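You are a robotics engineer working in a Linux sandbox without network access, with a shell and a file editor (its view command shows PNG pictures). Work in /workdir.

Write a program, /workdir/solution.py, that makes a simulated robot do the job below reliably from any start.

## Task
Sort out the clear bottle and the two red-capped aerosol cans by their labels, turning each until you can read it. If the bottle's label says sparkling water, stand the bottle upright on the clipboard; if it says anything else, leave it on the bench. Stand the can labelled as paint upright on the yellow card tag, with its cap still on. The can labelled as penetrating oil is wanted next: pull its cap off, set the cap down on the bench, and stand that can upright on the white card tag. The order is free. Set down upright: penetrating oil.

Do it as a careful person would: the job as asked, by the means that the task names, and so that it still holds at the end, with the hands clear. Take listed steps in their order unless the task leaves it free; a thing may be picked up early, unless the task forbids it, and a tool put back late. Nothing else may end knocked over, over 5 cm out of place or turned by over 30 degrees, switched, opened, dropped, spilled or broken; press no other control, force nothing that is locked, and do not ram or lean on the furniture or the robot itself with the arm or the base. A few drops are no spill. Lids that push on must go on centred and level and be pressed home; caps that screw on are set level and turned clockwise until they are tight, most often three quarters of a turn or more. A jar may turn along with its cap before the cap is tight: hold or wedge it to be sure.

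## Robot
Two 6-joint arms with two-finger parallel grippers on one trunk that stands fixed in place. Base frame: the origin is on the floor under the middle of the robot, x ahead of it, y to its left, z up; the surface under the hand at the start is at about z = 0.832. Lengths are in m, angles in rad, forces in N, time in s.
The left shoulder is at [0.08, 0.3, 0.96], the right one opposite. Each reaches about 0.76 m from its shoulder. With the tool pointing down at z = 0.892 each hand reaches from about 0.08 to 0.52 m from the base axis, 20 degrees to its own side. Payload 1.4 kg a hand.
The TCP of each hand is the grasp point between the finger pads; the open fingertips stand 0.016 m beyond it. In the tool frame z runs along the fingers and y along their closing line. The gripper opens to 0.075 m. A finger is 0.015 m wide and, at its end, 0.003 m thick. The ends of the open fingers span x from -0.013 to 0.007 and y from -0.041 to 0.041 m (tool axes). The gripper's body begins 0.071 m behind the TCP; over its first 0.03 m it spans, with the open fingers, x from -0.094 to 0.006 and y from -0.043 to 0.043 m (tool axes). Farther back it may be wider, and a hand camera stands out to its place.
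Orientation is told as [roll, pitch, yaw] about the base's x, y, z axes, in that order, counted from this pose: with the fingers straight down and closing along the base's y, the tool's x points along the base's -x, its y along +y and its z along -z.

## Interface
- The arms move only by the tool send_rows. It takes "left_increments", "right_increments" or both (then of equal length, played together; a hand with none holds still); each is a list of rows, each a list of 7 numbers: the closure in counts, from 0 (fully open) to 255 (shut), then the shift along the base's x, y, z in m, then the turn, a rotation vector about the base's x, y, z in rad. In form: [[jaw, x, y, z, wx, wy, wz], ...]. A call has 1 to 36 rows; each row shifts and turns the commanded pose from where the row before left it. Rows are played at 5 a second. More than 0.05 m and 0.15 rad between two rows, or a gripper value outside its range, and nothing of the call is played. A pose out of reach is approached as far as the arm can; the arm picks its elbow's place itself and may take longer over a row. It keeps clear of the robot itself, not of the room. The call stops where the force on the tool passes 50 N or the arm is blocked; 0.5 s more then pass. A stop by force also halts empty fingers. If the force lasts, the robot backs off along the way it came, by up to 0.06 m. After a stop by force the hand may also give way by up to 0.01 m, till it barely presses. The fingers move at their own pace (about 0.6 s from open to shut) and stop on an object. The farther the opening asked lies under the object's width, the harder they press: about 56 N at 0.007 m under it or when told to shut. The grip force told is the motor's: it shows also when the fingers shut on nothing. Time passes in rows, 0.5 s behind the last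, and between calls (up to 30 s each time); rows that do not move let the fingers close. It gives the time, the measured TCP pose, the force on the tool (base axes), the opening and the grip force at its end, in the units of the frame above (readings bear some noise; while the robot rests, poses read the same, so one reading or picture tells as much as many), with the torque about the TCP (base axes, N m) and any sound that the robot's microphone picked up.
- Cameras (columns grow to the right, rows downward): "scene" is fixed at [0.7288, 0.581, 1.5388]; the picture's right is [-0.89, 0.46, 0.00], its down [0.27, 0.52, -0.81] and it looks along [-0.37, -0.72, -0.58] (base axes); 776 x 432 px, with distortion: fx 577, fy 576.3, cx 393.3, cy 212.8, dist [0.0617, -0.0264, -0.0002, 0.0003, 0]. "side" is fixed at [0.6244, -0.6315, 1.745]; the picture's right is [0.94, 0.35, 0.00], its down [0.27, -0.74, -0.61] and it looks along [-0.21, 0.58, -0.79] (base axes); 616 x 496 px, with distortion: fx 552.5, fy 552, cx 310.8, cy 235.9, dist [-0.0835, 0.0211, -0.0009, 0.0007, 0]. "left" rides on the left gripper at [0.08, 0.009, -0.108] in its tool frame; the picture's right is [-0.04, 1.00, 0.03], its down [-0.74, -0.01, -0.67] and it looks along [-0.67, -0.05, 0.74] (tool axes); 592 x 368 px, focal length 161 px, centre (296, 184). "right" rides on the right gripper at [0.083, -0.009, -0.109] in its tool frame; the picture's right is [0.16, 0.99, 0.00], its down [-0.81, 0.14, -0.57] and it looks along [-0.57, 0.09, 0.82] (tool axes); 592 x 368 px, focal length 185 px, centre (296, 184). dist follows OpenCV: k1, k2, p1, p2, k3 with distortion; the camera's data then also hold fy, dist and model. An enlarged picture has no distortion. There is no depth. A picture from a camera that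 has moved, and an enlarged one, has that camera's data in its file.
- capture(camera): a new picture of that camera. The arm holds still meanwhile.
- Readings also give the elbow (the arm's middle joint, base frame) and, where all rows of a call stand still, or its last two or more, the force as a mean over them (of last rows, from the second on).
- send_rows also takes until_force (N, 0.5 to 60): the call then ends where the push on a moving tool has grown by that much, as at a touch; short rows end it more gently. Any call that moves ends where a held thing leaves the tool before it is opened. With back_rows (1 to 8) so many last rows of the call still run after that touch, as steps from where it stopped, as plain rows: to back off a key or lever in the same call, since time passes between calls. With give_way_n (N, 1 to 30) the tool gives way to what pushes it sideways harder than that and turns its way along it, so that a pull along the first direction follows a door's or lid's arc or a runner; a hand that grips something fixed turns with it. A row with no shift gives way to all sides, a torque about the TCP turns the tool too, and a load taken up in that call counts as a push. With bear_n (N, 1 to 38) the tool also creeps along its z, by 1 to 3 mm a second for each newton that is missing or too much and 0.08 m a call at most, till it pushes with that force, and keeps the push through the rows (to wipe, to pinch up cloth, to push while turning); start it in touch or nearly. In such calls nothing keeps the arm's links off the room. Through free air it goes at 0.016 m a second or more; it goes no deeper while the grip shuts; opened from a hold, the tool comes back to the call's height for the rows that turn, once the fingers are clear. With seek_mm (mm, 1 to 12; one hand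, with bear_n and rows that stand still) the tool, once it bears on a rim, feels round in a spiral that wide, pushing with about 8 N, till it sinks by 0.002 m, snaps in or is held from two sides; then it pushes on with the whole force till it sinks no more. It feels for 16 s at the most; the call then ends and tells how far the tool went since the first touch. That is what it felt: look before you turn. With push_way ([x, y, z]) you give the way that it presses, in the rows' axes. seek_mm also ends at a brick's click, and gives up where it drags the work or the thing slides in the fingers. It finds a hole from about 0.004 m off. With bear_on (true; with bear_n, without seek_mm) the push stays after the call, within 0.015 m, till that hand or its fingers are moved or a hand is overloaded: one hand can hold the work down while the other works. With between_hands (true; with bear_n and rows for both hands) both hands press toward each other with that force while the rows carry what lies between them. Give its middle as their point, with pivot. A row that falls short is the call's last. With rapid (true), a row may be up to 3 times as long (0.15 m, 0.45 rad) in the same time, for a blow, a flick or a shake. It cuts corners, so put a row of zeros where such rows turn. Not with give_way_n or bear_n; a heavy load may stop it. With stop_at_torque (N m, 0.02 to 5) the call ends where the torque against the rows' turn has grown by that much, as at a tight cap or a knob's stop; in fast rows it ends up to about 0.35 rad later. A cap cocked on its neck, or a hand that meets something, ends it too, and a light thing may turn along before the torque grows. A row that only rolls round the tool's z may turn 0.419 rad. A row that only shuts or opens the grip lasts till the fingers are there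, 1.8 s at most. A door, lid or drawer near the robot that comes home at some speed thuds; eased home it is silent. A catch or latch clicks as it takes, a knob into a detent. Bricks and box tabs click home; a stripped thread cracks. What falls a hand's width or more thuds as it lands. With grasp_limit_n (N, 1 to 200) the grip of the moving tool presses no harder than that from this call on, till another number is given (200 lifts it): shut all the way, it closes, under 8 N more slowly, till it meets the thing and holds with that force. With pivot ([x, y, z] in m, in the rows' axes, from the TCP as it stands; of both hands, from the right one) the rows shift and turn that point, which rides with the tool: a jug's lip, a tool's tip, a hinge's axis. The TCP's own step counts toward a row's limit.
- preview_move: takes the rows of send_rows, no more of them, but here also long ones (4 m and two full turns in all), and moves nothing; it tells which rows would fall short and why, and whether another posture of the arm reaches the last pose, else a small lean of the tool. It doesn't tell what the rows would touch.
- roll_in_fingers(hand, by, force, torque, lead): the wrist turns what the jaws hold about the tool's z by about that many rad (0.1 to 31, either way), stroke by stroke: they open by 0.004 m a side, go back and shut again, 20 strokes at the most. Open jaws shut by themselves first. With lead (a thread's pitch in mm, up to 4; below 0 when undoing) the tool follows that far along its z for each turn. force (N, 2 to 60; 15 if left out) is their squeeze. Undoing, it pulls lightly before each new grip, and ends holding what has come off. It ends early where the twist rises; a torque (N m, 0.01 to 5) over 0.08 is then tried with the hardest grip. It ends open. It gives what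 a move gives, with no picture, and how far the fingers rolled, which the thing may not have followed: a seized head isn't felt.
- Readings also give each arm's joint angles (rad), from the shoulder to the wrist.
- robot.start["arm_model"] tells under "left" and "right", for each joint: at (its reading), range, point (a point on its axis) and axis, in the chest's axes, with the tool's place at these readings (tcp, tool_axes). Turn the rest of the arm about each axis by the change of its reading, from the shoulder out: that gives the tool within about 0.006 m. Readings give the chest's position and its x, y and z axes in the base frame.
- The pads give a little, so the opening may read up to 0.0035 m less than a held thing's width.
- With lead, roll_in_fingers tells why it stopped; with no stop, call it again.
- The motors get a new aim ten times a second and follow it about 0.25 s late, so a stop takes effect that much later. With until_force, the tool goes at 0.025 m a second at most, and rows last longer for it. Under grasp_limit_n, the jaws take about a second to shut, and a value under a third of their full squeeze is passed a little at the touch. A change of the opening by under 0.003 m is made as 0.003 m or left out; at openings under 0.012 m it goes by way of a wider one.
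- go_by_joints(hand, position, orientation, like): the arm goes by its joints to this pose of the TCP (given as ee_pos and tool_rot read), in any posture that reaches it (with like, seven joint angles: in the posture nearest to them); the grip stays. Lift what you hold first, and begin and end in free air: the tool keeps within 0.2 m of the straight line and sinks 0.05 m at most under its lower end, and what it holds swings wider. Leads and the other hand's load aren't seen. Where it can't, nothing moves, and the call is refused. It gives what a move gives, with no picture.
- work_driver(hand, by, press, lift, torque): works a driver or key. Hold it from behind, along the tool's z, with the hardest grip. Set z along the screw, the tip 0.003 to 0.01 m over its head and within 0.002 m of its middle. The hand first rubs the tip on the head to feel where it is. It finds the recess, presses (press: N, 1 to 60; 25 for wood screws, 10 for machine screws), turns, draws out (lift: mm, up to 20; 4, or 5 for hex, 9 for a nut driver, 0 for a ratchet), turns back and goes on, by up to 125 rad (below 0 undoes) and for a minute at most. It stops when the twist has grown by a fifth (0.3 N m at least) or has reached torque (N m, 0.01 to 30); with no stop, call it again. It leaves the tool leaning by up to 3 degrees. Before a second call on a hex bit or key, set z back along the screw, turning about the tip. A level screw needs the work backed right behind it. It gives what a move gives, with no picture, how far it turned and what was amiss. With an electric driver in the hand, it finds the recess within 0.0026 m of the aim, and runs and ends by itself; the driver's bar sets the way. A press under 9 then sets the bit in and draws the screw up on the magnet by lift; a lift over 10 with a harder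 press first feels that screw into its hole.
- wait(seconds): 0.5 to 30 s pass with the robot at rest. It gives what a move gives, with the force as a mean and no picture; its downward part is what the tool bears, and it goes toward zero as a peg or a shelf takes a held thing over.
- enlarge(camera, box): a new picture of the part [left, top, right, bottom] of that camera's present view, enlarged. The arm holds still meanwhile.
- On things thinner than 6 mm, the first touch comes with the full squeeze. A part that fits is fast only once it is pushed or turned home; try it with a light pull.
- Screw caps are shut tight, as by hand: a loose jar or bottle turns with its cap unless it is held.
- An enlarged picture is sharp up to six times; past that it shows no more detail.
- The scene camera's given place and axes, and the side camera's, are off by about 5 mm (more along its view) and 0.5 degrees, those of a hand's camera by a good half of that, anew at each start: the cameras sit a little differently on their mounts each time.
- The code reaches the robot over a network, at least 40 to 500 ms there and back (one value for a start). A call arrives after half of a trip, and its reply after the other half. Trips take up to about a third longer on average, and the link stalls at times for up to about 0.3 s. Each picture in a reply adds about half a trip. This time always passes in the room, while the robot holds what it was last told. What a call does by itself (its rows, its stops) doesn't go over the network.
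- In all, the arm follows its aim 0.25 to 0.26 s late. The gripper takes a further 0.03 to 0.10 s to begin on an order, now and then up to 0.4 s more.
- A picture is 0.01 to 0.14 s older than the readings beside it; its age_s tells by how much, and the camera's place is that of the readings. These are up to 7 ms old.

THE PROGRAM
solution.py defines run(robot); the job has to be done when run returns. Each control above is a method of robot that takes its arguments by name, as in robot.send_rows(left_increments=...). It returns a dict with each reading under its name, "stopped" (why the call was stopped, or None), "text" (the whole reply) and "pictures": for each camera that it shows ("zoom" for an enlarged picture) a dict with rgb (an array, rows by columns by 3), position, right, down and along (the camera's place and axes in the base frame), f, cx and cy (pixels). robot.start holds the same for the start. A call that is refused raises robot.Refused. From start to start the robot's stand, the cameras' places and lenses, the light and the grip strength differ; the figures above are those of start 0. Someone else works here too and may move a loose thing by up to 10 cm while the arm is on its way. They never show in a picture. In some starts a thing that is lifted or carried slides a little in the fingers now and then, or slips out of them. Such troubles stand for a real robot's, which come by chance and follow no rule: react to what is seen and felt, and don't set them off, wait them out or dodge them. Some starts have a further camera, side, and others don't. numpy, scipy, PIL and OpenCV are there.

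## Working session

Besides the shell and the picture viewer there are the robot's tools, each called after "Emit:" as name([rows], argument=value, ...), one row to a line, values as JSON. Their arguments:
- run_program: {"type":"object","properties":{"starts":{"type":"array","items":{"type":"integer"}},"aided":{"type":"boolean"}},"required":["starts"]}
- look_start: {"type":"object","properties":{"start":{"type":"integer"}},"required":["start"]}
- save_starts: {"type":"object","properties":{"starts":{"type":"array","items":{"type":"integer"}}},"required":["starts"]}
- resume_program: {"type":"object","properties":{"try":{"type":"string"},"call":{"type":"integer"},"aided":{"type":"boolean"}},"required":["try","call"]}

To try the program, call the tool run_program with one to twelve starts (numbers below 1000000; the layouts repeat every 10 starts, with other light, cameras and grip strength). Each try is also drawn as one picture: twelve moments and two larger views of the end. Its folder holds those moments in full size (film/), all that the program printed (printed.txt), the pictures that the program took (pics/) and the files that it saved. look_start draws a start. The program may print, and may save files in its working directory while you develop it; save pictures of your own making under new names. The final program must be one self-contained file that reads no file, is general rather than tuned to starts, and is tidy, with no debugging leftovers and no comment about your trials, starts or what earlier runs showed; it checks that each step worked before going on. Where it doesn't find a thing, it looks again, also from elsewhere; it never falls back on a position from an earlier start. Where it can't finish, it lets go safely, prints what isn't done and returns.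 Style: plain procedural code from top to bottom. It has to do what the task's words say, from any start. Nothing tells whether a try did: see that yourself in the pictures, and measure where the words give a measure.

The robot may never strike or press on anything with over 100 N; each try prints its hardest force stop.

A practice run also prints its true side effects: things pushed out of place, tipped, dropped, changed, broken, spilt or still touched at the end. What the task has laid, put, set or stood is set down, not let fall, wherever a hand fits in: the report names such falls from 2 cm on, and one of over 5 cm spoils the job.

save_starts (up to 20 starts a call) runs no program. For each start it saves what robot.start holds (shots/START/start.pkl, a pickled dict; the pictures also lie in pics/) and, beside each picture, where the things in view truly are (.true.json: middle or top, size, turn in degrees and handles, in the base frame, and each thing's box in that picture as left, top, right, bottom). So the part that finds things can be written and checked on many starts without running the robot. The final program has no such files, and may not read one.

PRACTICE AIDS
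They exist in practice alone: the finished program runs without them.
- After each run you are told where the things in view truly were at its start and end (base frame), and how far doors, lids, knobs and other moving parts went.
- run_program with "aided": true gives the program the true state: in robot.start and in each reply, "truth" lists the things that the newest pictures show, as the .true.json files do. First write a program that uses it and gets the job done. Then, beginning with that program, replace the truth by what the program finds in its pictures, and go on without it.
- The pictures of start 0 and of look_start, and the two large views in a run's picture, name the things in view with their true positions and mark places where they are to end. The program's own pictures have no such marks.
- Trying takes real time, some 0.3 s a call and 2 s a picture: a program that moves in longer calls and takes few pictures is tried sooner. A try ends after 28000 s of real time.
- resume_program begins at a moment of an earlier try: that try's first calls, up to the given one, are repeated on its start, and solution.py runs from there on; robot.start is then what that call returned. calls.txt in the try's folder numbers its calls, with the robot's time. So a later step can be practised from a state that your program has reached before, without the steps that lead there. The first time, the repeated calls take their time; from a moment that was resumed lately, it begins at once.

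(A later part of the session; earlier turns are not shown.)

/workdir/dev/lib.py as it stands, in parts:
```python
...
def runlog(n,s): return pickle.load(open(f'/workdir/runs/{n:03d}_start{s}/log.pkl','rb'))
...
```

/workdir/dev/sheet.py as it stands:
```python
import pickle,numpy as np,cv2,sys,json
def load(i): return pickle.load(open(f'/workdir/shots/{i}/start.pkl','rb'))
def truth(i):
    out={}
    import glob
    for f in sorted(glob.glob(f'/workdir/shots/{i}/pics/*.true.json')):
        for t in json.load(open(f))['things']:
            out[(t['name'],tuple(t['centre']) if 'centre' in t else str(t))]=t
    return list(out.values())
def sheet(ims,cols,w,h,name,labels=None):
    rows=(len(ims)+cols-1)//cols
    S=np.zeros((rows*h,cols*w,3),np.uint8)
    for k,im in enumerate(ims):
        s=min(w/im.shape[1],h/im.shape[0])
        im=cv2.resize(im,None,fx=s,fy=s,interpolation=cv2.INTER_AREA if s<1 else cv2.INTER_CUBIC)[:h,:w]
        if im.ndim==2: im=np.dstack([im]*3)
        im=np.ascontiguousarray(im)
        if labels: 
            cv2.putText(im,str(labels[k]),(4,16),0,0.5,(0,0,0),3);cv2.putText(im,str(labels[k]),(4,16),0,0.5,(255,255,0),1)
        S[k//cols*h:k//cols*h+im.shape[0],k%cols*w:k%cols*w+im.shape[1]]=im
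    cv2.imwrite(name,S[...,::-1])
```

View /workdir/runs/005_start22/film.png

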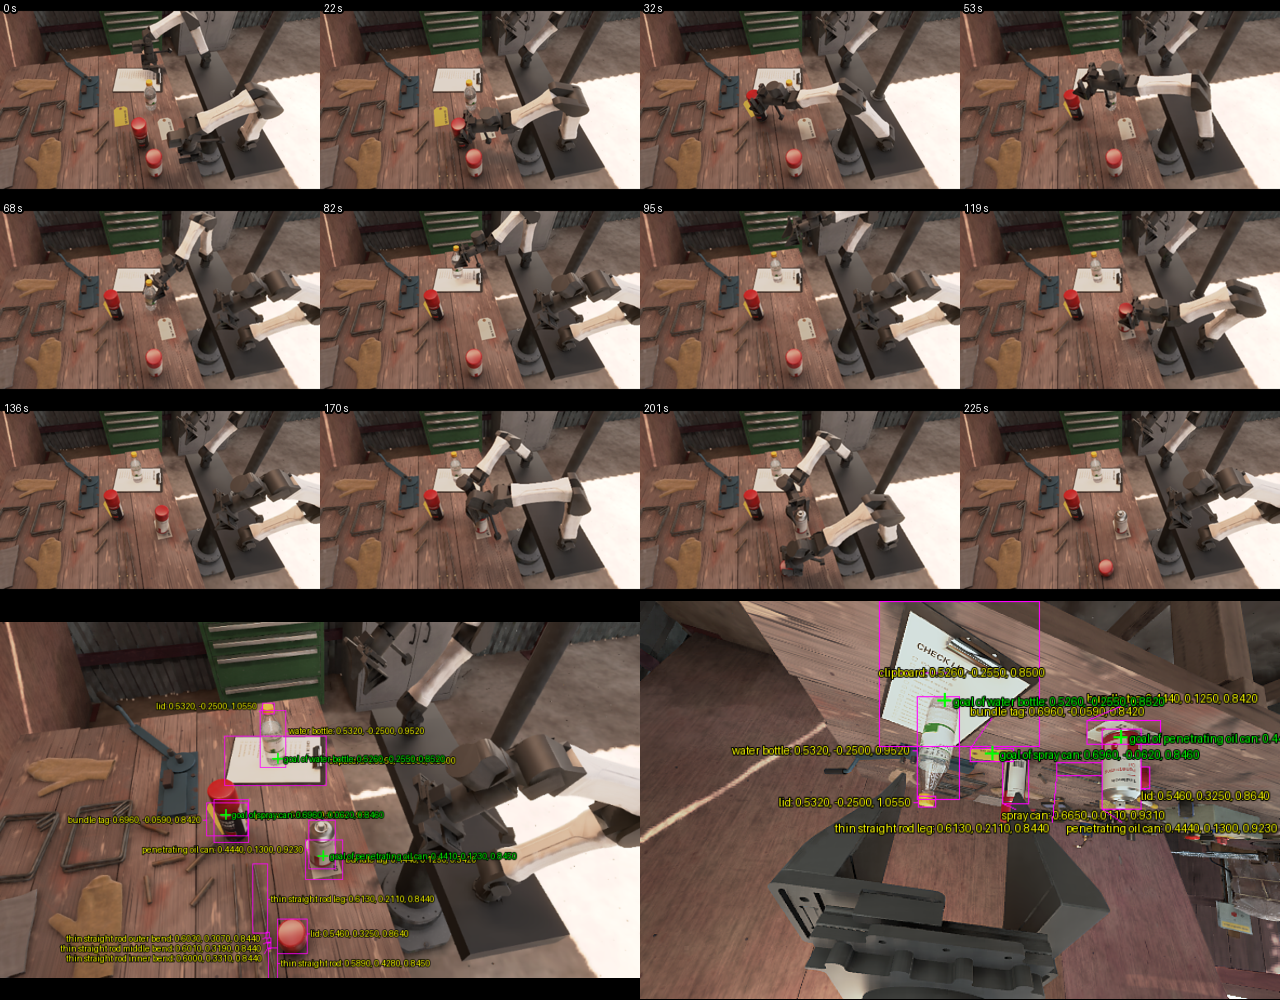

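```bash
cd /workdir && sed -n 76,260p runs/005_start22/trace.txt | cut -c1-200 | grep -v enlarge
```

```text
fit 0.39 [-0.1452  0.3835  1.3978] [0.0541 0.186 ]
lateral -0.5874656963595695
  #53 t66 r d [20, 14, 8] p [457.5, -31.1, 955.5] r [-6.5, -77.4, 40.4] F [-2.4, -2.7, 0.9] g 0.075 0.1 grab  
fit 0.43 [-4.5665 -2.353  -0.3081] [0.7524 0.0344]
lateral -0.1843300283910082
  #55 t68 r d [22, 15, -5] p [480.2, -17.5, 951.2] r [-6.5, -76.0, 40.1] F [-5.4, -3.1, 0.8] g 0.075 0.0 grab  
fit 0.43 [0.6055 0.1539 0.6021] [-0.6505 -0.0958]
lateral 2.0339249235343875
  #57 t70 r d [0, 0, 0] p [479.7, -16.6, 950.3] r [-6.7, -75.9, 40.6] F [-2.6, -1.3, -0.5] g 0.0553 29.4 set_jaws<grab  
fit 0.36 [9.9631 7.5702 1.4528] [-0.0505  0.1064]
  #59 capture scene 020_scene.png 
[('water bottle', [0.475, -0.023, 0.948], 0, 20.0, [0.841, 1.055])]
  #60 t72 r d [-3, -2, 31] p [471.2, -22.4, 951.7] r [-5.5, -71.6, 39.0] F [0.8, -0.5, -5.3] g 0.0553 29.0   
  #61 t74 r d [5, 4, 29] p [471.5, -22.5, 957.9] r [-5.7, -71.9, 39.1] F [1.3, 0.8, -6.5] g 0.0553 29.2   
  #62 t75 r d [5, 4, 23] p [477.9, -17.1, 975.5] r [-6.1, -75.1, 39.6] F [1.0, 0.2, -3.5] g 0.0553 28.6   
  #63 capture scene 021_scene.png 
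[('water bottle', [0.472, -0.023, 0.972], 2, 21.0, [0.863, 1.08])]
fit 0.34 [7.9152 6.8531 0.0684] [-1.1963 -0.9087]
  #65 t80 r d [49, -234, 10] p [527.0, -243.0, 995.0] r [-7.6, -77.7, 13.1] F [2.4, 0.3, -4.5] g 0.0553 29.0   
  #66 t80 r d [0, -8, -10] p [527.4, -252.2, 993.1] r [-6.1, -77.3, 11.5] F [3.9, 1.3, -1.9] g 0.0553 28.5   
  #67 t82 r d [0, 1, -8] p [527.2, -250.8, 990.1] r [-6.0, -76.9, 11.5] F [0.4, -0.2, 1.0] g 0.0553 29.0   
  #68 capture scene 023_scene.png 
[('water bottle', [0.521, -0.252, 0.988], 4, -8.0, [0.878, 1.097])]
fit 0.31 [7.3878 1.9002 8.4416] [-0.6475  0.5573]
  #70 t84 r d [0, 0, -15] p [525.7, -251.5, 971.8] r [-5.7, -75.9, 11.1] F [-0.9, 0.9, -0.6] g 0.0553 28.8   
  #71 t88 r d [0, 0, -44] p [528.2, -251.4, 953.9] r [-6.3, -77.9, 11.7] F [1.9, 1.7, -0.8] g 0.0553 29.5  stopped in row 16 (right hand): the force on the tool changed by as much as was asked; the co
clock: 87.9
left_ee_pos: [0.2419, 0.2649, 1.1]
left_tool_rot: [-0.058, -0.761, -0.138]
left_contact_force: [-0.1, -0.5, -0.4]
left_ft_torque: [0.0, 0.02, 0.03]
left_finger_gap: 0.075
left_gripper_force: 0.2
left_joint angles: [0.141, -0.721, 0.0, 1.916, 1.187, 1.517, 0.002]
left_elbow: [-0.093, 0.3221, 1.1582]
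right_ee_pos: [0.5282, -0.2514, 0.9539]
right_tool_rot: [-0.11, -1.36, 0.204]
right_contact_force: [1.9, 1.7, -0.8]
right_ft_torque: [0.01, -0.21, -0.05]
right_finger_gap: 0.0553
right_gripper_force: 29.5
right_joint angles: [0.112, 0.159, 0.0, 2.41, -0.789, 1.59, -0.019]
right_elbow: [0.122, -0.2931, 1.2211]
right joints allow a turn about the tool's z of: [2.094, -1.92]
chest position: [-0.0, 0.0002, 0.9601]
chest axes: [[1.0, 0.0, -0.0001], [0.0, 1.0, 0.0], [0.0001, 0.0, 1.0]]
stopped in row 16 (right hand): the force on the tool changed by as much as was asked; the commanded pose now lies on the row's line, as far along as the tool got
  #72 t89 r d [0, 0, 0] p [528.2, -251.4, 953.9] r [-6.3, -77.9, 11.7] F [0.8, 0.4, -1.5] g 0.0553 29.1   
  #73 capture scene 025_scene.png 
[('water bottle', [0.523, -0.252, 0.954], 5, -8.0, [0.844, 1.063])]
  #74 t91 r d [0, 0, 0] p [528.1, -251.1, 953.9] r [-6.3, -77.9, 11.7] F [-0.3, 0.9, -1.1] g 0.075 0.1 set_jaws<leave  
  #75 t93 r d [-70, -7, 0] p [460.6, -258.1, 955.3] r [-6.2, -77.8, 11.7] F [3.7, 0.4, -1.4] g 0.075 0.1 leave  
  #76 t96 r d [-2, 0, 182] p [456.9, -258.6, 1131.7] r [-6.1, -77.5, 11.7] F [-1.0, -1.2, -3.9] g 0.075 0.0 leave  
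  #77 t98 r d [-216, -8, -25] p [242.2, -267.1, 1110.7] r [-1.8, -43.5, 13.3] F [0.8, 1.2, -1.7] g 0.075 0.0 park<leave  
  #78 capture scene 026_scene.png 
[('water bottle', [0.532, -0.25, 0.952], 0, -8.0, [0.845, 1.058])]
[ 0.526 -0.255  0.845]
  #79 t101 l d [182, 60, 32] p [424.4, 323.6, 1134.2] r [-9.4, -75.9, 13.6] F [1.5, 0.7, 4.1] g 0.075 0.0 grab  
  #80 t103 l d [0, 2, -203] p [425.9, 325.9, 932.6] r [-10.4, -76.2, 14.8] F [0.1, -0.6, 3.0] g 0.075 0.0 grab  
fit 0.66 [ 0.9653  6.0323 15.3893] [ 0.7019 -0.0633]
lateral 5.057598648613705
  #82 t105 l d [34, 8, 14] p [456.6, 333.1, 944.3] r [-10.7, -75.4, 15.3] F [-4.0, -1.3, 0.6] g 0.075 0.0 grab  
fit 0.63 [ 0.3151 -0.3957 -0.7953] [-0.0957 -0.3215]
lateral 0.41048054760143327
  #84 t107 l d [26, 2, 2] p [482.6, 336.1, 946.9] r [-9.2, -75.4, 13.5] F [-5.8, -0.3, 0.4] g 0.075 0.0 grab  
fit 0.58 [ 0.0187 -1.8448  0.0552] [-0.0864 -0.1839]
lateral -2.1120534905344566
  #86 t109 l d [33, 0, -1] p [513.9, 336.4, 945.7] r [-8.1, -75.4, 12.3] F [-4.2, 0.3, -0.1] g 0.075 0.1 grab  
fit 0.57 [ 0.376  -1.705  -2.8939] [-0.5452  0.0663]
lateral -1.825089103162335
  #88 t111 l d [0, 0, 0] p [514.6, 335.3, 945.6] r [-7.6, -75.3, 11.6] F [-4.4, 0.2, 0.8] g 0.0644 36.7 set_jaws<grab  
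fit 0.55 [-0.2604  0.6048  2.5753] [ 0.3846 -0.0331]
  #90 t113 l d [-4, -1, 28] p [504.5, 334.4, 948.3] r [-6.0, -71.7, 10.3] F [4.6, 1.3, -8.1] g 0.0644 36.6   
  #91 t114 l d [6, 0, 25] p [502.0, 335.0, 949.4] r [-5.5, -71.1, 10.3] F [-0.6, -0.1, -7.9] g 0.0644 36.9   
  #92 t115 l d [8, -1, 24] p [509.6, 333.5, 964.3] r [-7.7, -74.3, 12.0] F [-0.8, 0.0, -9.8] g 0.0644 36.7   
  #93 t119 l d [-86, -201, 10] p [430.7, 138.8, 987.6] r [-16.4, -77.8, -12.0] F [0.9, 1.5, -3.3] g 0.0644 36.6   
  #94 t120 l d [-7, -7, -13] p [421.8, 131.8, 977.0] r [-9.2, -76.2, -20.4] F [3.5, 0.2, -8.0] g 0.0644 36.6   
  #95 t121 l d [2, 0, -3] p [422.1, 132.3, 975.9] r [-7.5, -76.0, -21.3] F [-0.1, 0.4, -2.4] g 0.0644 36.8   
  #96 t123 l d [0, 0, -15] p [423.0, 131.6, 963.6] r [-7.4, -75.9, -21.4] F [-0.3, 0.9, -2.2] g 0.0644 36.5   
  #97 t128 l d [0, 0, -44] p [430.1, 128.4, 951.4] r [-8.0, -81.2, -20.7] F [1.2, -0.1, -0.8] g 0.0644 36.7  stopped in row 20 (left hand): the force on the tool changed by as much as was asked; the c
  #98 t129 l d [0, 0, 0] p [430.2, 128.5, 951.3] r [-8.0, -81.2, -20.7] F [-0.1, 0.1, 0.9] g 0.075 0.1 set_jaws<leave  
  #99 t132 l d [-62, 33, 0] p [370.4, 159.7, 954.5] r [-9.6, -81.7, -19.1] F [4.9, -2.5, -1.2] g 0.075 0.1 leave  
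  #100 t134 l d [-2, 2, 178] p [366.4, 163.2, 1127.8] r [-9.7, -81.2, -19.0] F [-2.6, -0.6, -4.9] g 0.075 0.1 leave  
  #101 t136 l d [-121, 105, -25] p [245.4, 267.5, 1102.3] r [-2.5, -42.6, -9.0] F [-1.3, -1.6, -4.4] g 0.075 0.0 park<leave  
  #102 capture scene 032_scene.png 
[('penetrating oil can', [0.438, 0.131, 0.923], 0, -32.0, [0.842, 1.004])]
[0.418 0.134 0.842]
  #103 t140 r d [196, 322, 39] p [439.3, 52.7, 1153.3] r [-11.6, -79.0, 113.6] F [-6.8, -2.6, -4.0] g 0.075 0.1 grab  
  #104 t142 r d [-1, 2, -207] p [439.5, 55.8, 949.2] r [-7.6, -79.0, 110.7] F [0.0, -0.7, 2.3] g 0.075 0.2 grab  
fit 0.59 [17.7397  4.7542 -2.5158] [-1.597   0.6119]
lateral -17.567434390472886
  #106 t144 r d [9, 38, -6] p [444.5, 92.7, 941.2] r [-11.5, -78.7, 114.8] F [-4.4, -3.2, 0.9] g 0.075 0.1 grab  
fit 0.54 [-0.2307 -0.2957  1.8424] [0.0883 0.1985]
lateral -5.177459538169597
  #108 t146 r d [-1, 22, 4] p [444.4, 114.4, 944.6] r [-14.3, -77.6, 116.9] F [-5.4, -3.3, 1.3] g 0.075 0.0 grab  
fit 0.55 [0.0245 0.1715 0.5696] [-0.107  -0.2233]
lateral 1.6339825182445376
  #110 t148 r d [-9, 33, 1] p [435.2, 146.5, 946.1] r [-13.6, -77.9, 116.4] F [-4.2, -3.3, 1.0] g 0.075 0.0 grab  
fit 0.45 [-0.0719 -0.2281 -1.8569] [ 0.1686 -0.3484]
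lateral -0.6667984058175809
  #112 t150 r d [0, 0, 0] p [435.7, 146.9, 946.2] r [-13.8, -77.9, 116.6] F [-4.1, -3.1, 1.3] g 0.0641 52.9 set_jaws<grab  
fit 0.4 [-0.1652  0.7977  3.228 ] [-0.0108  0.5448]
  #114 t152 r d [0, 0, -4] p [435.9, 146.9, 945.8] r [-13.9, -77.9, 116.7] F [-1.2, -1.8, 2.6] g 0.0641 53.5 down  
  #115 t153 r d [0, 0, -4] p [436.2, 147.1, 945.7] r [-14.0, -78.0, 116.7] F [-0.6, -0.5, 3.7] g 0.0641 52.7 down  
  #116 t154 r d [0, 0, -4] p [436.6, 147.8, 945.9] r [-14.5, -78.1, 117.1] F [0.7, -1.0, 4.2] g 0.0641 53.0 down  
  #117 t157 l d [149, -56, 42] p [387.7, 215.5, 1143.7] r [-1.3, -45.4, -65.1] F [-2.1, 0.1, -1.9] g 0.075 0.1 grab  
  #118 t159 l d [7, -4, -144] p [394.5, 212.0, 1000.3] r [-2.9, -45.9, -67.0] F [-3.6, -1.5, -1.8] g 0.075 0.0 grab  
fit 0.63 [15.9006 -1.5087 -1.468 ] [-0.5664 -1.8856]
lateral 15.196894951397258
  #120 t161 l d [28, -34, -2] p [419.0, 177.4, 996.5] r [-1.7, -44.6, -68.1] F [-7.2, 0.4, -2.8] g 0.075 0.1 grab  
fit 0.63 [-0.5624 -1.8252  0.4278] [-0.0802  0.4065]
lateral 4.046163822529952
  #122 t163 l d [10, -22, 2] p [429.1, 154.5, 998.3] r [-0.6, -44.3, -68.7] F [-3.2, 2.1, -1.6] g 0.075 0.1 grab  
fit 0.61 [-0.019  -0.573   0.6939] [0.0176 0.1556]
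lateral -0.3714142010231112
  #124 t165 l d [11, -31, 1] p [437.9, 136.2, 999.0] r [-0.9, -43.1, -67.0] F [-7.1, 6.0, -1.3] g 0.075 0.1 grab  
fit 0.53 [ 3.7737 -3.9462  1.0165] [-0.5052  0.8238]
lateral 0.020270173693231846
  #126 t167 l d [0, 0, 0] p [438.9, 134.7, 999.1] r [-1.1, -42.9, -66.8] F [-4.1, 4.4, 0.2] g 0.0643 30.6 set_jaws<grab  
fit 0.48 [ 0.4734 -0.2948 -0.0306] [ 0.1168 -0.0128]
  #130 t169 l d [0, 0, 6] p [439.2, 134.5, 999.5] r [-1.4, -42.8, -66.7] F [-3.7, 4.0, -3.0] g 0.0643 30.3   
      R [0.4413, 0.1437, 0.9459] [1.1, -3.3, 3.0] [([0.444, 0.128, 0.923], 0), ([0.445, 0.127, 0.995], 0)]
  #131 t170 l d [0, 0, 6] p [439.5, 134.3, 999.8] r [-1.8, -42.5, -66.5] F [-9.3, 4.7, -9.1] g 0.0643 30.9   
      R [0.4415, 0.1435, 0.9461] [0.7, -3.0, 3.1] [([0.444, 0.127, 0.924], 1), ([0.445, 0.127, 0.996], 1)]
  #132 t171 l d [0, 0, 6] p [439.3, 134.2, 1000.8] r [-2.5, -41.7, -66.1] F [-6.2, 3.6, -9.2] g 0.0643 30.6   
      R [0.4406, 0.1435, 0.9465] [-0.1, -1.2, 3.9] [([0.443, 0.127, 0.924], 1), ([0.445, 0.127, 0.996], 1)]
  #133 t172 l d [0, 0, 6] p [440.5, 131.2, 1010.1] r [-2.1, -42.2, -66.4] F [-2.2, 2.3, -4.3] g 0.0643 30.1   {'heard': 'pop'}
      R [0.441, 0.1443, 0.9458] [1.1, -1.9, 4.4] [([0.444, 0.128, 0.923], 0), ([0.446, 0.124, 1.005], 1)]
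  #134 t174 l d [0, 0, 6] p [439.6, 132.6, 1015.9] r [-2.1, -41.8, -66.3] F [-4.8, 3.2, -4.3] g 0.0643 30.1   
      R [0.441, 0.1444, 0.9459] [-0.3, -2.1, 4.1] [([0.444, 0.129, 0.923], 0), ([0.445, 0.125, 1.011], 1)]
  #135 t175 l d [0, 0, 6] p [438.6, 134.0, 1022.2] r [-2.1, -41.4, -66.0] F [-5.2, 1.9, -5.5] g 0.0643 30.5   
      R [0.441, 0.1444, 0.9459] [0.4, -2.7, 4.0] [([0.444, 0.129, 0.923], 0), ([0.444, 0.127, 1.018], 1)]
  #136 t176 l d [0, 0, 6] p [437.8, 135.1, 1028.4] r [-2.1, -41.1, -65.9] F [-6.2, 2.8, -5.6] g 0.0643 30.5   
      R [0.4411, 0.1445, 0.9459] [0.4, -1.7, 3.6] [([0.444, 0.129, 0.923], 0), ([0.443, 0.128, 1.024], 2)]
  #137 t177 l d [0, 0, 6] p [437.9, 135.6, 1034.2] r [-2.1, -41.0, -65.8] F [-6.8, 1.8, -5.6] g 0.0643 30.4   
      R [0.4412, 0.1444, 0.9459] [0.0, -2.4, 3.5] [([0.444, 0.129, 0.923], 0), ([0.443, 0.128, 1.03], 2)]
  #138 t178 l d [0, 0, 6] p [438.4, 135.3, 1040.3] r [-2.0, -41.1, -65.9] F [-5.8, 2.4, -4.1] g 0.0643 30.9   
      R [0.4413, 0.1444, 0.9459] [0.3, -3.5, 2.8] [([0.445, 0.129, 0.923], 0), ([0.444, 0.128, 1.036], 2)]
  #139 t179 l d [0, 0, 6] p [438.4, 135.2, 1047.6] r [-2.2, -41.2, -65.8] F [-6.5, 2.6, -5.5] g 0.0643 31.0   
      R [0.4414, 0.1443, 0.9459] [0.3, -3.6, 3.3] [([0.445, 0.129, 0.923], 0), ([0.444, 0.128, 1.043], 2)]
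  #140 t180 l d [0, 0, 6] p [439.4, 135.5, 1053.4] r [-2.0, -41.2, -65.9] F [-5.4, 2.5, -4.4] g 0.0643 30.3   
      R [0.4415, 0.1443, 0.9459] [-0.1, -2.9, 3.8] [([0.445, 0.128, 0.923], 0), ([0.445, 0.128, 1.049], 2)]
  #141 t181 l d [0, 0, 6] p [439.6, 135.3, 1061.5] r [-1.6, -41.4, -66.1] F [-6.3, 2.9, -5.0] g 0.0643 30.4   
      R [0.4419, 0.1444, 0.946] [0.5, -1.6, 2.1] [([0.445, 0.129, 0.923], 0), ([0.445, 0.128, 1.057], 1)]
  #142 t182 l d [0, 0, 6] p [440.1, 135.4, 1065.2] r [-1.9, -41.3, -65.9] F [-5.2, 1.8, -5.9] g 0.0643 30.0   
      R [0.4419, 0.1445, 0.9459] [0.2, -3.4, 3.0] [([0.445, 0.129, 0.923], 0), ([0.445, 0.128, 1.061], 1)]
  #143 t183 l d [0, 0, 6] p [441.2, 127.7, 1079.7] r [-1.1, -43.4, -67.5] F [-4.5, 1.6, -4.7] g 0.0643 30.8   
      R [0.4419, 0.1445, 0.9459] [0.7, -2.8, 3.7] [([0.445, 0.129, 0.923], 0), ([0.447, 0.12, 1.076], 1)]
  #146 capture left 047_left.png 
  #147 capture right 048_right.png 
  #148 t186 l d [-28, 75, 0] p [420.1, 197.3, 1081.4] r [-0.6, -44.5, -68.1] F [4.5, -0.7, 3.1] g 0.0643 29.9   
  #149 t191 l d [109, 129, -137] p [524.4, 325.5, 949.0] r [-0.6, -46.0, 0.6] F [-5.5, -0.6, -0.7] g 0.0643 30.8   
  #150 t192 l d [5, 1, -5] p [528.3, 326.7, 941.5] r [-0.8, -45.2, 1.6] F [-1.8, 0.5, -0.2] g 0.0643 29.9   
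  #151 t193 l d [1, 0, -47] p [533.1, 326.8, 899.7] r [-0.7, -46.5, 1.7] F [-1.4, -0.5, 0.7] g 0.0643 30.3   
  #152 t194 l d [-4, -1, -6] p [530.8, 326.9, 893.6] r [-0.8, -45.9, 1.8] F [-0.2, -1.0, 1.0] g 0.0643 30.3   
  #153 t195 l d [0, 0, -4] p [530.7, 326.3, 890.1] r [-0.8, -45.8, 1.7] F [0.1, -0.5, 1.7] g 0.0643 30.6 down  
  #154 t196 l d [0, 0, -4] p [530.5, 326.4, 886.0] r [-0.8, -45.7, 1.8] F [0.5, 0.2, 1.8] g 0.0643 30.3 down  
  #155 t198 l d [0, 0, -4] p [531.1, 326.6, 881.9] r [-0.8, -45.8, 1.8] F [1.7, 0.1, 1.9] g 0.0643 30.6 down  
  #156 t199 l d [0, 0, -4] p [530.5, 326.9, 877.7] r [-0.8, -45.8, 1.8] F [-0.1, 0.3, 2.8] g 0.0643 30.3 down  
  #157 t200 l d [0, 0, -4] p [530.9, 326.2, 875.0] r [-0.8, -45.9, 1.7] F [0.7, -0.2, 2.1] g 0.0643 30.9 down  
  #158 t201 l d [0, 0, -4] p [531.1, 326.1, 870.4] r [-0.8, -45.8, 1.7] F [1.0, -0.2, 2.0] g 0.0643 30.3 down  
```

```bash
cd /workdir && sed -n 261,300p runs/005_start22/trace.txt | cut -c1-220 | grep -v enlarge; grep -n "#159" runs/005_start22/trace.txt; tail -32 runs/005_start22/trace.txt | cut -c1-220| grep -v enlarge
cat > /tmp/a.py <<'E'
import sys; sys.path.insert(0,'/workdir/dev')
from lib import *
L=runlog(5,22)
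for e in L:
    r=e['reply']
    if e['name']=='send_rows' and 16<=e['n']<=44 or 57<=e['n']<=76 or 88<=e['n']<=100:
        if e['name']!='send_rows': continue
        h='left' if 'left_increments' in e['args'] else 'right'
        print(e['n'],np.degrees(np.array(r[h+'_joint angles']))[[0,1,3,4,5,6]],r[h+'_ft_torque'],[(t['name'][:5],t['centre'],t['tilt'],t['foot_top_z'][0]) for t in r['truth'] if t['name'] in (('spray can',) if e['n']<50 else ('water bottle',) if e['n']<80 else ('penetrating oil can',))])
E
python3 /tmp/a.py
```

```text
  #159 t202 l d [0, 0, -4] p [531.8, 326.6, 869.7] r [-0.8, -46.1, 1.7] F [-0.9, -0.1, 4.6] g 0.0643 30.5 down  
  #160 t203 l d [0, 0, -4] p [531.9, 326.6, 869.5] r [-0.8, -46.2, 1.7] F [-0.3, -0.1, 7.2] g 0.0643 30.3 down  
  #161 t204 l d [0, 0, -4] p [532.0, 326.9, 869.2] r [-0.8, -46.3, 1.8] F [-2.6, -1.0, 7.6] g 0.0643 30.1 down  
  #162 capture scene 049_scene.png 
[('lid', [0.541, 0.327, 0.866], 3, 35.0, [0.841, 0.891])]
  #165 t207 l d [0, 0, 0] p [531.5, 326.4, 860.5] r [-0.9, -45.5, 1.8] F [-0.1, 0.0, 4.7] g 0.075 0.0 set_jaws<leave  
  #166 t209 l d [-70, 0, 0] p [471.3, 326.0, 860.4] r [-1.2, -47.9, 2.6] F [5.7, -1.0, 0.3] g 0.075 0.1 leave  
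  #167 t212 l d [-10, 0, 273] p [447.9, 325.2, 1123.9] r [-1.0, -45.5, 2.4] F [-4.4, -1.0, -5.1] g 0.075 0.1 leave  
  #168 t214 l d [-183, -65, -21] p [267.5, 260.6, 1108.2] r [-0.6, -43.5, -10.6] F [2.3, 2.6, 2.8] g 0.075 0.1 park<leave  
  #169 t216 r d [0, 0, 0] p [437.3, 147.8, 942.9] r [-16.1, -78.2, 118.4] F [-0.5, -1.4, 2.6] g 0.075 0.1 set_jaws<leave  
  #170 t218 r d [15, -68, 0] p [453.5, 83.3, 925.3] r [-11.0, -77.8, 113.3] F [3.6, 2.9, -1.8] g 0.075 0.0 leave  
  #171 t220 r d [-1, -4, 210] p [448.2, 76.2, 1144.5] r [-16.5, -77.8, 118.8] F [-11.8, -3.6, -5.8] g 0.075 0.0 leave  
  #172 t224 r d [-189, -338, -39] p [263.6, -261.3, 1103.7] r [-2.2, -42.9, 14.8] F [1.6, 1.7, 1.3] g 0.075 0.0 park<leave  
  #173 capture scene 052_scene.png 
[('penetrating oil can', [0.444, 0.13, 0.923], 0, -33.0, [0.842, 1.004]), ('lid', [0.532, -0.25, 1.055], 0, -8.0, [1.049, 1.062]), ('lid', [0.546, 0.325, 0.864], 0, 31.0, [0.841, 0.887])]
261:  #159 t202 l d [0, 0, -4] p [531.8, 326.6, 869.7] r [-0.8, -46.1, 1.7] F [-0.9, -0.1, 4.6] g 0.0643 30.5 down  
  #148 t186 l d [-28, 75, 0] p [420.1, 197.3, 1081.4] r [-0.6, -44.5, -68.1] F [4.5, -0.7, 3.1] g 0.0643 29.9   
  #149 t191 l d [109, 129, -137] p [524.4, 325.5, 949.0] r [-0.6, -46.0, 0.6] F [-5.5, -0.6, -0.7] g 0.0643 30.8   
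  #150 t192 l d [5, 1, -5] p [528.3, 326.7, 941.5] r [-0.8, -45.2, 1.6] F [-1.8, 0.5, -0.2] g 0.0643 29.9   
  #151 t193 l d [1, 0, -47] p [533.1, 326.8, 899.7] r [-0.7, -46.5, 1.7] F [-1.4, -0.5, 0.7] g 0.0643 30.3   
  #152 t194 l d [-4, -1, -6] p [530.8, 326.9, 893.6] r [-0.8, -45.9, 1.8] F [-0.2, -1.0, 1.0] g 0.0643 30.3   
  #153 t195 l d [0, 0, -4] p [530.7, 326.3, 890.1] r [-0.8, -45.8, 1.7] F [0.1, -0.5, 1.7] g 0.0643 30.6 down  
  #154 t196 l d [0, 0, -4] p [530.5, 326.4, 886.0] r [-0.8, -45.7, 1.8] F [0.5, 0.2, 1.8] g 0.0643 30.3 down  
  #155 t198 l d [0, 0, -4] p [531.1, 326.6, 881.9] r [-0.8, -45.8, 1.8] F [1.7, 0.1, 1.9] g 0.0643 30.6 down  
  #156 t199 l d [0, 0, -4] p [530.5, 326.9, 877.7] r [-0.8, -45.8, 1.8] F [-0.1, 0.3, 2.8] g 0.0643 30.3 down  
  #157 t200 l d [0, 0, -4] p [530.9, 326.2, 875.0] r [-0.8, -45.9, 1.7] F [0.7, -0.2, 2.1] g 0.0643 30.9 down  
  #158 t201 l d [0, 0, -4] p [531.1, 326.1, 870.4] r [-0.8, -45.8, 1.7] F [1.0, -0.2, 2.0] g 0.0643 30.3 down  
  #159 t202 l d [0, 0, -4] p [531.8, 326.6, 869.7] r [-0.8, -46.1, 1.7] F [-0.9, -0.1, 4.6] g 0.0643 30.5 down  
  #160 t203 l d [0, 0, -4] p [531.9, 326.6, 869.5] r [-0.8, -46.2, 1.7] F [-0.3, -0.1, 7.2] g 0.0643 30.3 down  
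  #161 t204 l d [0, 0, -4] p [532.0, 326.9, 869.2] r [-0.8, -46.3, 1.8] F [-2.6, -1.0, 7.6] g 0.0643 30.1 down  
  #162 capture scene 049_scene.png 
[('lid', [0.541, 0.327, 0.866], 3, 35.0, [0.841, 0.891])]
  #165 t207 l d [0, 0, 0] p [531.5, 326.4, 860.5] r [-0.9, -45.5, 1.8] F [-0.1, 0.0, 4.7] g 0.075 0.0 set_jaws<leave  
  #166 t209 l d [-70, 0, 0] p [471.3, 326.0, 860.4] r [-1.2, -47.9, 2.6] F [5.7, -1.0, 0.3] g 0.075 0.1 leave  
  #167 t212 l d [-10, 0, 273] p [447.9, 325.2, 1123.9] r [-1.0, -45.5, 2.4] F [-4.4, -1.0, -5.1] g 0.075 0.1 leave  
  #168 t214 l d [-183, -65, -21] p [267.5, 260.6, 1108.2] r [-0.6, -43.5, -10.6] F [2.3, 2.6, 2.8] g 0.075 0.1 park<leave  
  #169 t216 r d [0, 0, 0] p [437.3, 147.8, 942.9] r [-16.1, -78.2, 118.4] F [-0.5, -1.4, 2.6] g 0.075 0.1 set_jaws<leave  
  #170 t218 r d [15, -68, 0] p [453.5, 83.3, 925.3] r [-11.0, -77.8, 113.3] F [3.6, 2.9, -1.8] g 0.075 0.0 leave  
  #171 t220 r d [-1, -4, 210] p [448.2, 76.2, 1144.5] r [-16.5, -77.8, 118.8] F [-11.8, -3.6, -5.8] g 0.075 0.0 leave  
  #172 t224 r d [-189, -338, -39] p [263.6, -261.3, 1103.7] r [-2.2, -42.9, 14.8] F [1.6, 1.7, 1.3] g 0.075 0.0 park<leave  
  #173 capture scene 052_scene.png 
[('penetrating oil can', [0.444, 0.13, 0.923], 0, -33.0, [0.842, 1.004]), ('lid', [0.532, -0.25, 1.055], 0, -8.0, [1.049, 1.062]), ('lid', [0.546, 0.325, 0.864], 0, 31.0, [0.841, 0.887])]
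16 [ 11.7  14.4 126.8 -37.8  88.7   2.5] [-0.11, 0.05, -0.01] [('spray', [0.548, 0.196, 0.931], 0, 0.841)]
19 [ 11.9  13.2 126.3 -34.6  88.9   2.5] [-0.04, -0.14, -0.03] [('spray', [0.544, 0.196, 0.932], 2, 0.841)]
20 [ 12.   12.  126.3 -32.1  89.    2.5] [-0.04, -0.21, -0.02] [('spray', [0.538, 0.197, 0.932], 3, 0.841)]
21 [ 12.   11.8 126.4 -32.   89.1   2.5] [-0.03, 0.06, -0.01] [('spray', [0.537, 0.197, 0.932], 3, 0.841)]
24 [ 25.5  42.9  79.1 -16.8  89.7   2.6] [-0.11, -0.18, 0.02] [('spray', [0.646, 0.024, 0.932], 2, 0.841)]
25 [ 25.7  43.7  77.4 -15.6  89.2   2.3] [-0.14, -0.16, 0.02] [('spray', [0.648, 0.019, 0.932], 3, 0.841)]
26 [ 25.6  43.7  77.4 -16.   89.1   2.3] [0.06, 0.08, 0.04] [('spray', [0.649, 0.018, 0.933], 2, 0.842)]
29 [ 25.7  43.8  77.4 -16.3  89.1   2.3] [0.0, 0.03, 0.06] [('spray', [0.649, 0.018, 0.933], 2, 0.842)]
30 [ 25.7  44.2  77.4 -17.3  89.1   2.3] [-0.01, -0.06, 0.0] [('spray', [0.651, 0.017, 0.933], 2, 0.842)]
31 [ 25.6  44.3  78.  -18.7  89.    2.3] [0.0, 0.06, 0.02] [('spray', [0.652, 0.016, 0.932], 1, 0.842)]
32 [ 25.7  44.3  78.4 -19.7  89.    2.3] [0.0, 0.04, 0.03] [('spray', [0.653, 0.016, 0.932], 1, 0.842)]
33 [ 25.7  44.5  78.7 -20.6  89.    2.3] [0.01, 0.06, 0.03] [('spray', [0.654, 0.016, 0.932], 1, 0.842)]
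34 [ 25.7  44.6  79.1 -21.7  89.    2.3] [0.02, 0.09, 0.03] [('spray', [0.654, 0.015, 0.932], 1, 0.842)]
35 [ 25.7  44.6  79.6 -22.8  89.    2.3] [0.02, 0.12, 0.06] [('spray', [0.655, 0.015, 0.932], 2, 0.842)]
36 [ 25.7  44.8  79.9 -24.   89.    2.3] [0.11, 0.18, 0.01] [('spray', [0.656, 0.014, 0.932], 2, 0.841)]
37 [ 25.7  45.   80.  -24.7  89.    2.3] [0.03, 0.06, 0.02] [('spray', [0.657, 0.014, 0.932], 3, 0.841)]
38 [ 25.7  45.   80.3 -25.6  89.    2.3] [0.06, 0.15, 0.05] [('spray', [0.658, 0.014, 0.932], 3, 0.841)]
39 [ 25.7  45.5  80.4 -26.9  89.    2.3] [0.1, 0.19, 0.03] [('spray', [0.66, 0.012, 0.933], 4, 0.841)]
40 [ 25.7  45.7  80.6 -28.   89.    2.3] [0.1, 0.24, 0.05] [('spray', [0.661, 0.012, 0.933], 5, 0.841)]
41 [ 25.7  45.8  80.9 -29.3  89.    2.3] [0.11, 0.24, -0.02] [('spray', [0.662, 0.011, 0.934], 6, 0.841)]
43 [ 25.7  45.9  80.9 -30.2  88.9   2.2] [0.05, 0.1, 0.01] [('spray', [0.665, 0.011, 0.931], 1, 0.841)]
44 [ 25.7  33.7 104.3 -40.7  88.9   2.2] [0.03, 0.08, -0.01] [('spray', [0.665, 0.011, 0.931], 1, 0.841)]
57 [ 34.4  15.7 128.3 -40.   90.8  -1.5] [0.1, -0.11, 0.0] [('water', [0.475, -0.023, 0.948], 0, 0.841)]
60 [ 34.6  12.7 127.2 -31.6  91.3  -1.4] [0.05, -0.11, 0.04] [('water', [0.466, -0.029, 0.948], 1, 0.841)]
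61 [ 34.6  11.9 126.7 -30.7  91.3  -1.4] [0.04, -0.02, 0.02] [('water', [0.466, -0.029, 0.954], 1, 0.846)]
62 [ 34.6  11.6 125.5 -32.3  91.3  -1.3] [-0.13, 0.12, -0.02] [('water', [0.472, -0.023, 0.971], 2, 0.863)]
65 [  7.9   2.6 133.5 -33.9  92.5  -1.1] [-0.02, -0.02, 0.02] [('water', [0.521, -0.243, 0.992], 5, 0.883)]
66 [  6.3   2.6 133.6 -33.6  91.   -1.1] [-0.04, 0.09, -0.03] [('water', [0.521, -0.252, 0.991], 5, 0.881)]
67 [  6.5   3.  133.6 -33.5  91.2  -1.1] [-0.03, 0.03, 0.02] [('water', [0.521, -0.252, 0.988], 4, 0.879)]
70 [  6.5   5.  135.3 -36.4  91.1  -1.1] [-0.05, 0.04, -0.02] [('water', [0.52, -0.252, 0.97], 4, 0.861)]
71 [  6.4   9.1 138.1 -45.2  91.1  -1.1] [0.01, -0.21, -0.05] [('water', [0.523, -0.252, 0.954], 5, 0.844)]
72 [  6.4   9.1 138.1 -45.2  91.1  -1.1] [-0.02, -0.14, -0.03] [('water', [0.523, -0.252, 0.954], 5, 0.844)]
74 [  6.5   9.1 138.1 -45.2  91.1  -1.1] [-0.02, -0.04, -0.01] [('water', [0.532, -0.248, 0.952], 1, 0.845)]
75 [  6.6  -5.6 152.9 -45.2  91.3  -1.1] [0.0, 0.01, 0.01] [('water', [0.532, -0.25, 0.952], 0, 0.845)]
76 [  6.6 -21.7 120.7   3.4  91.1  -1.1] [0.0, -0.11, 0.02] [('water', [0.532, -0.25, 0.952], 0, 0.845)]
88 [ -5.1   6.8 140.4 -42.7  88.7   1.7] [0.01, -0.19, -0.01] [('penet', [0.506, 0.335, 0.922], 0, 0.841)]
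90 [ -5.    3.3 139.4 -34.4  89.    1.7] [0.04, -0.27, -0.05] [('penet', [0.494, 0.335, 0.924], 3, 0.841)]
91 [ -4.8   2.4 139.4 -33.   89.6   1.8] [-0.01, -0.05, 0.03] [('penet', [0.491, 0.335, 0.924], 4, 0.841)]
92 [ -4.7   2.2 138.8 -35.4  89.4   2. ] [0.01, -0.06, -0.02] [('penet', [0.499, 0.334, 0.938], 1, 0.857)]
93 [ 19.6 -11.1 148.4 -35.4  81.    1.6] [-0.04, 0.07, -0.04] [('penet', [0.425, 0.145, 0.961], 3, 0.878)]
94 [ 21.6 -11.2 149.3 -34.4  81.9   0.3] [-0.18, -0.12, 0.06] [('penet', [0.416, 0.139, 0.951], 1, 0.869)]
95 [ 22.  -11.1 149.3 -34.2  83.2   0.2] [-0.05, 0.01, -0.02] [('penet', [0.416, 0.14, 0.95], 1, 0.868)]
96 [ 22.1  -8.6 150.7 -38.   83.3   0.2] [-0.04, 0.07, 0.03] [('penet', [0.416, 0.139, 0.938], 1, 0.856)]
97 [ 22.2  -1.1 154.6 -54.7  83.4   0.2] [0.01, 0.01, 0.03] [('penet', [0.426, 0.135, 0.926], 6, 0.842)]
98 [ 22.1  -1.1 154.6 -54.7  83.4   0.2] [-0.02, -0.01, 0.03] [('penet', [0.438, 0.131, 0.923], 0, 0.842)]
99 [ 20.1 -20.2 168.  -49.5  81.4   0.2] [-0.06, -0.07, 0.04] [('penet', [0.438, 0.131, 0.923], 0, 0.842)]
100 [ 19.5 -38.2 132.8   4.1  80.8   0.1] [-0.02, -0.07, 0.06] [('penet', [0.438, 0.131, 0.923], 0, 0.842)]
```

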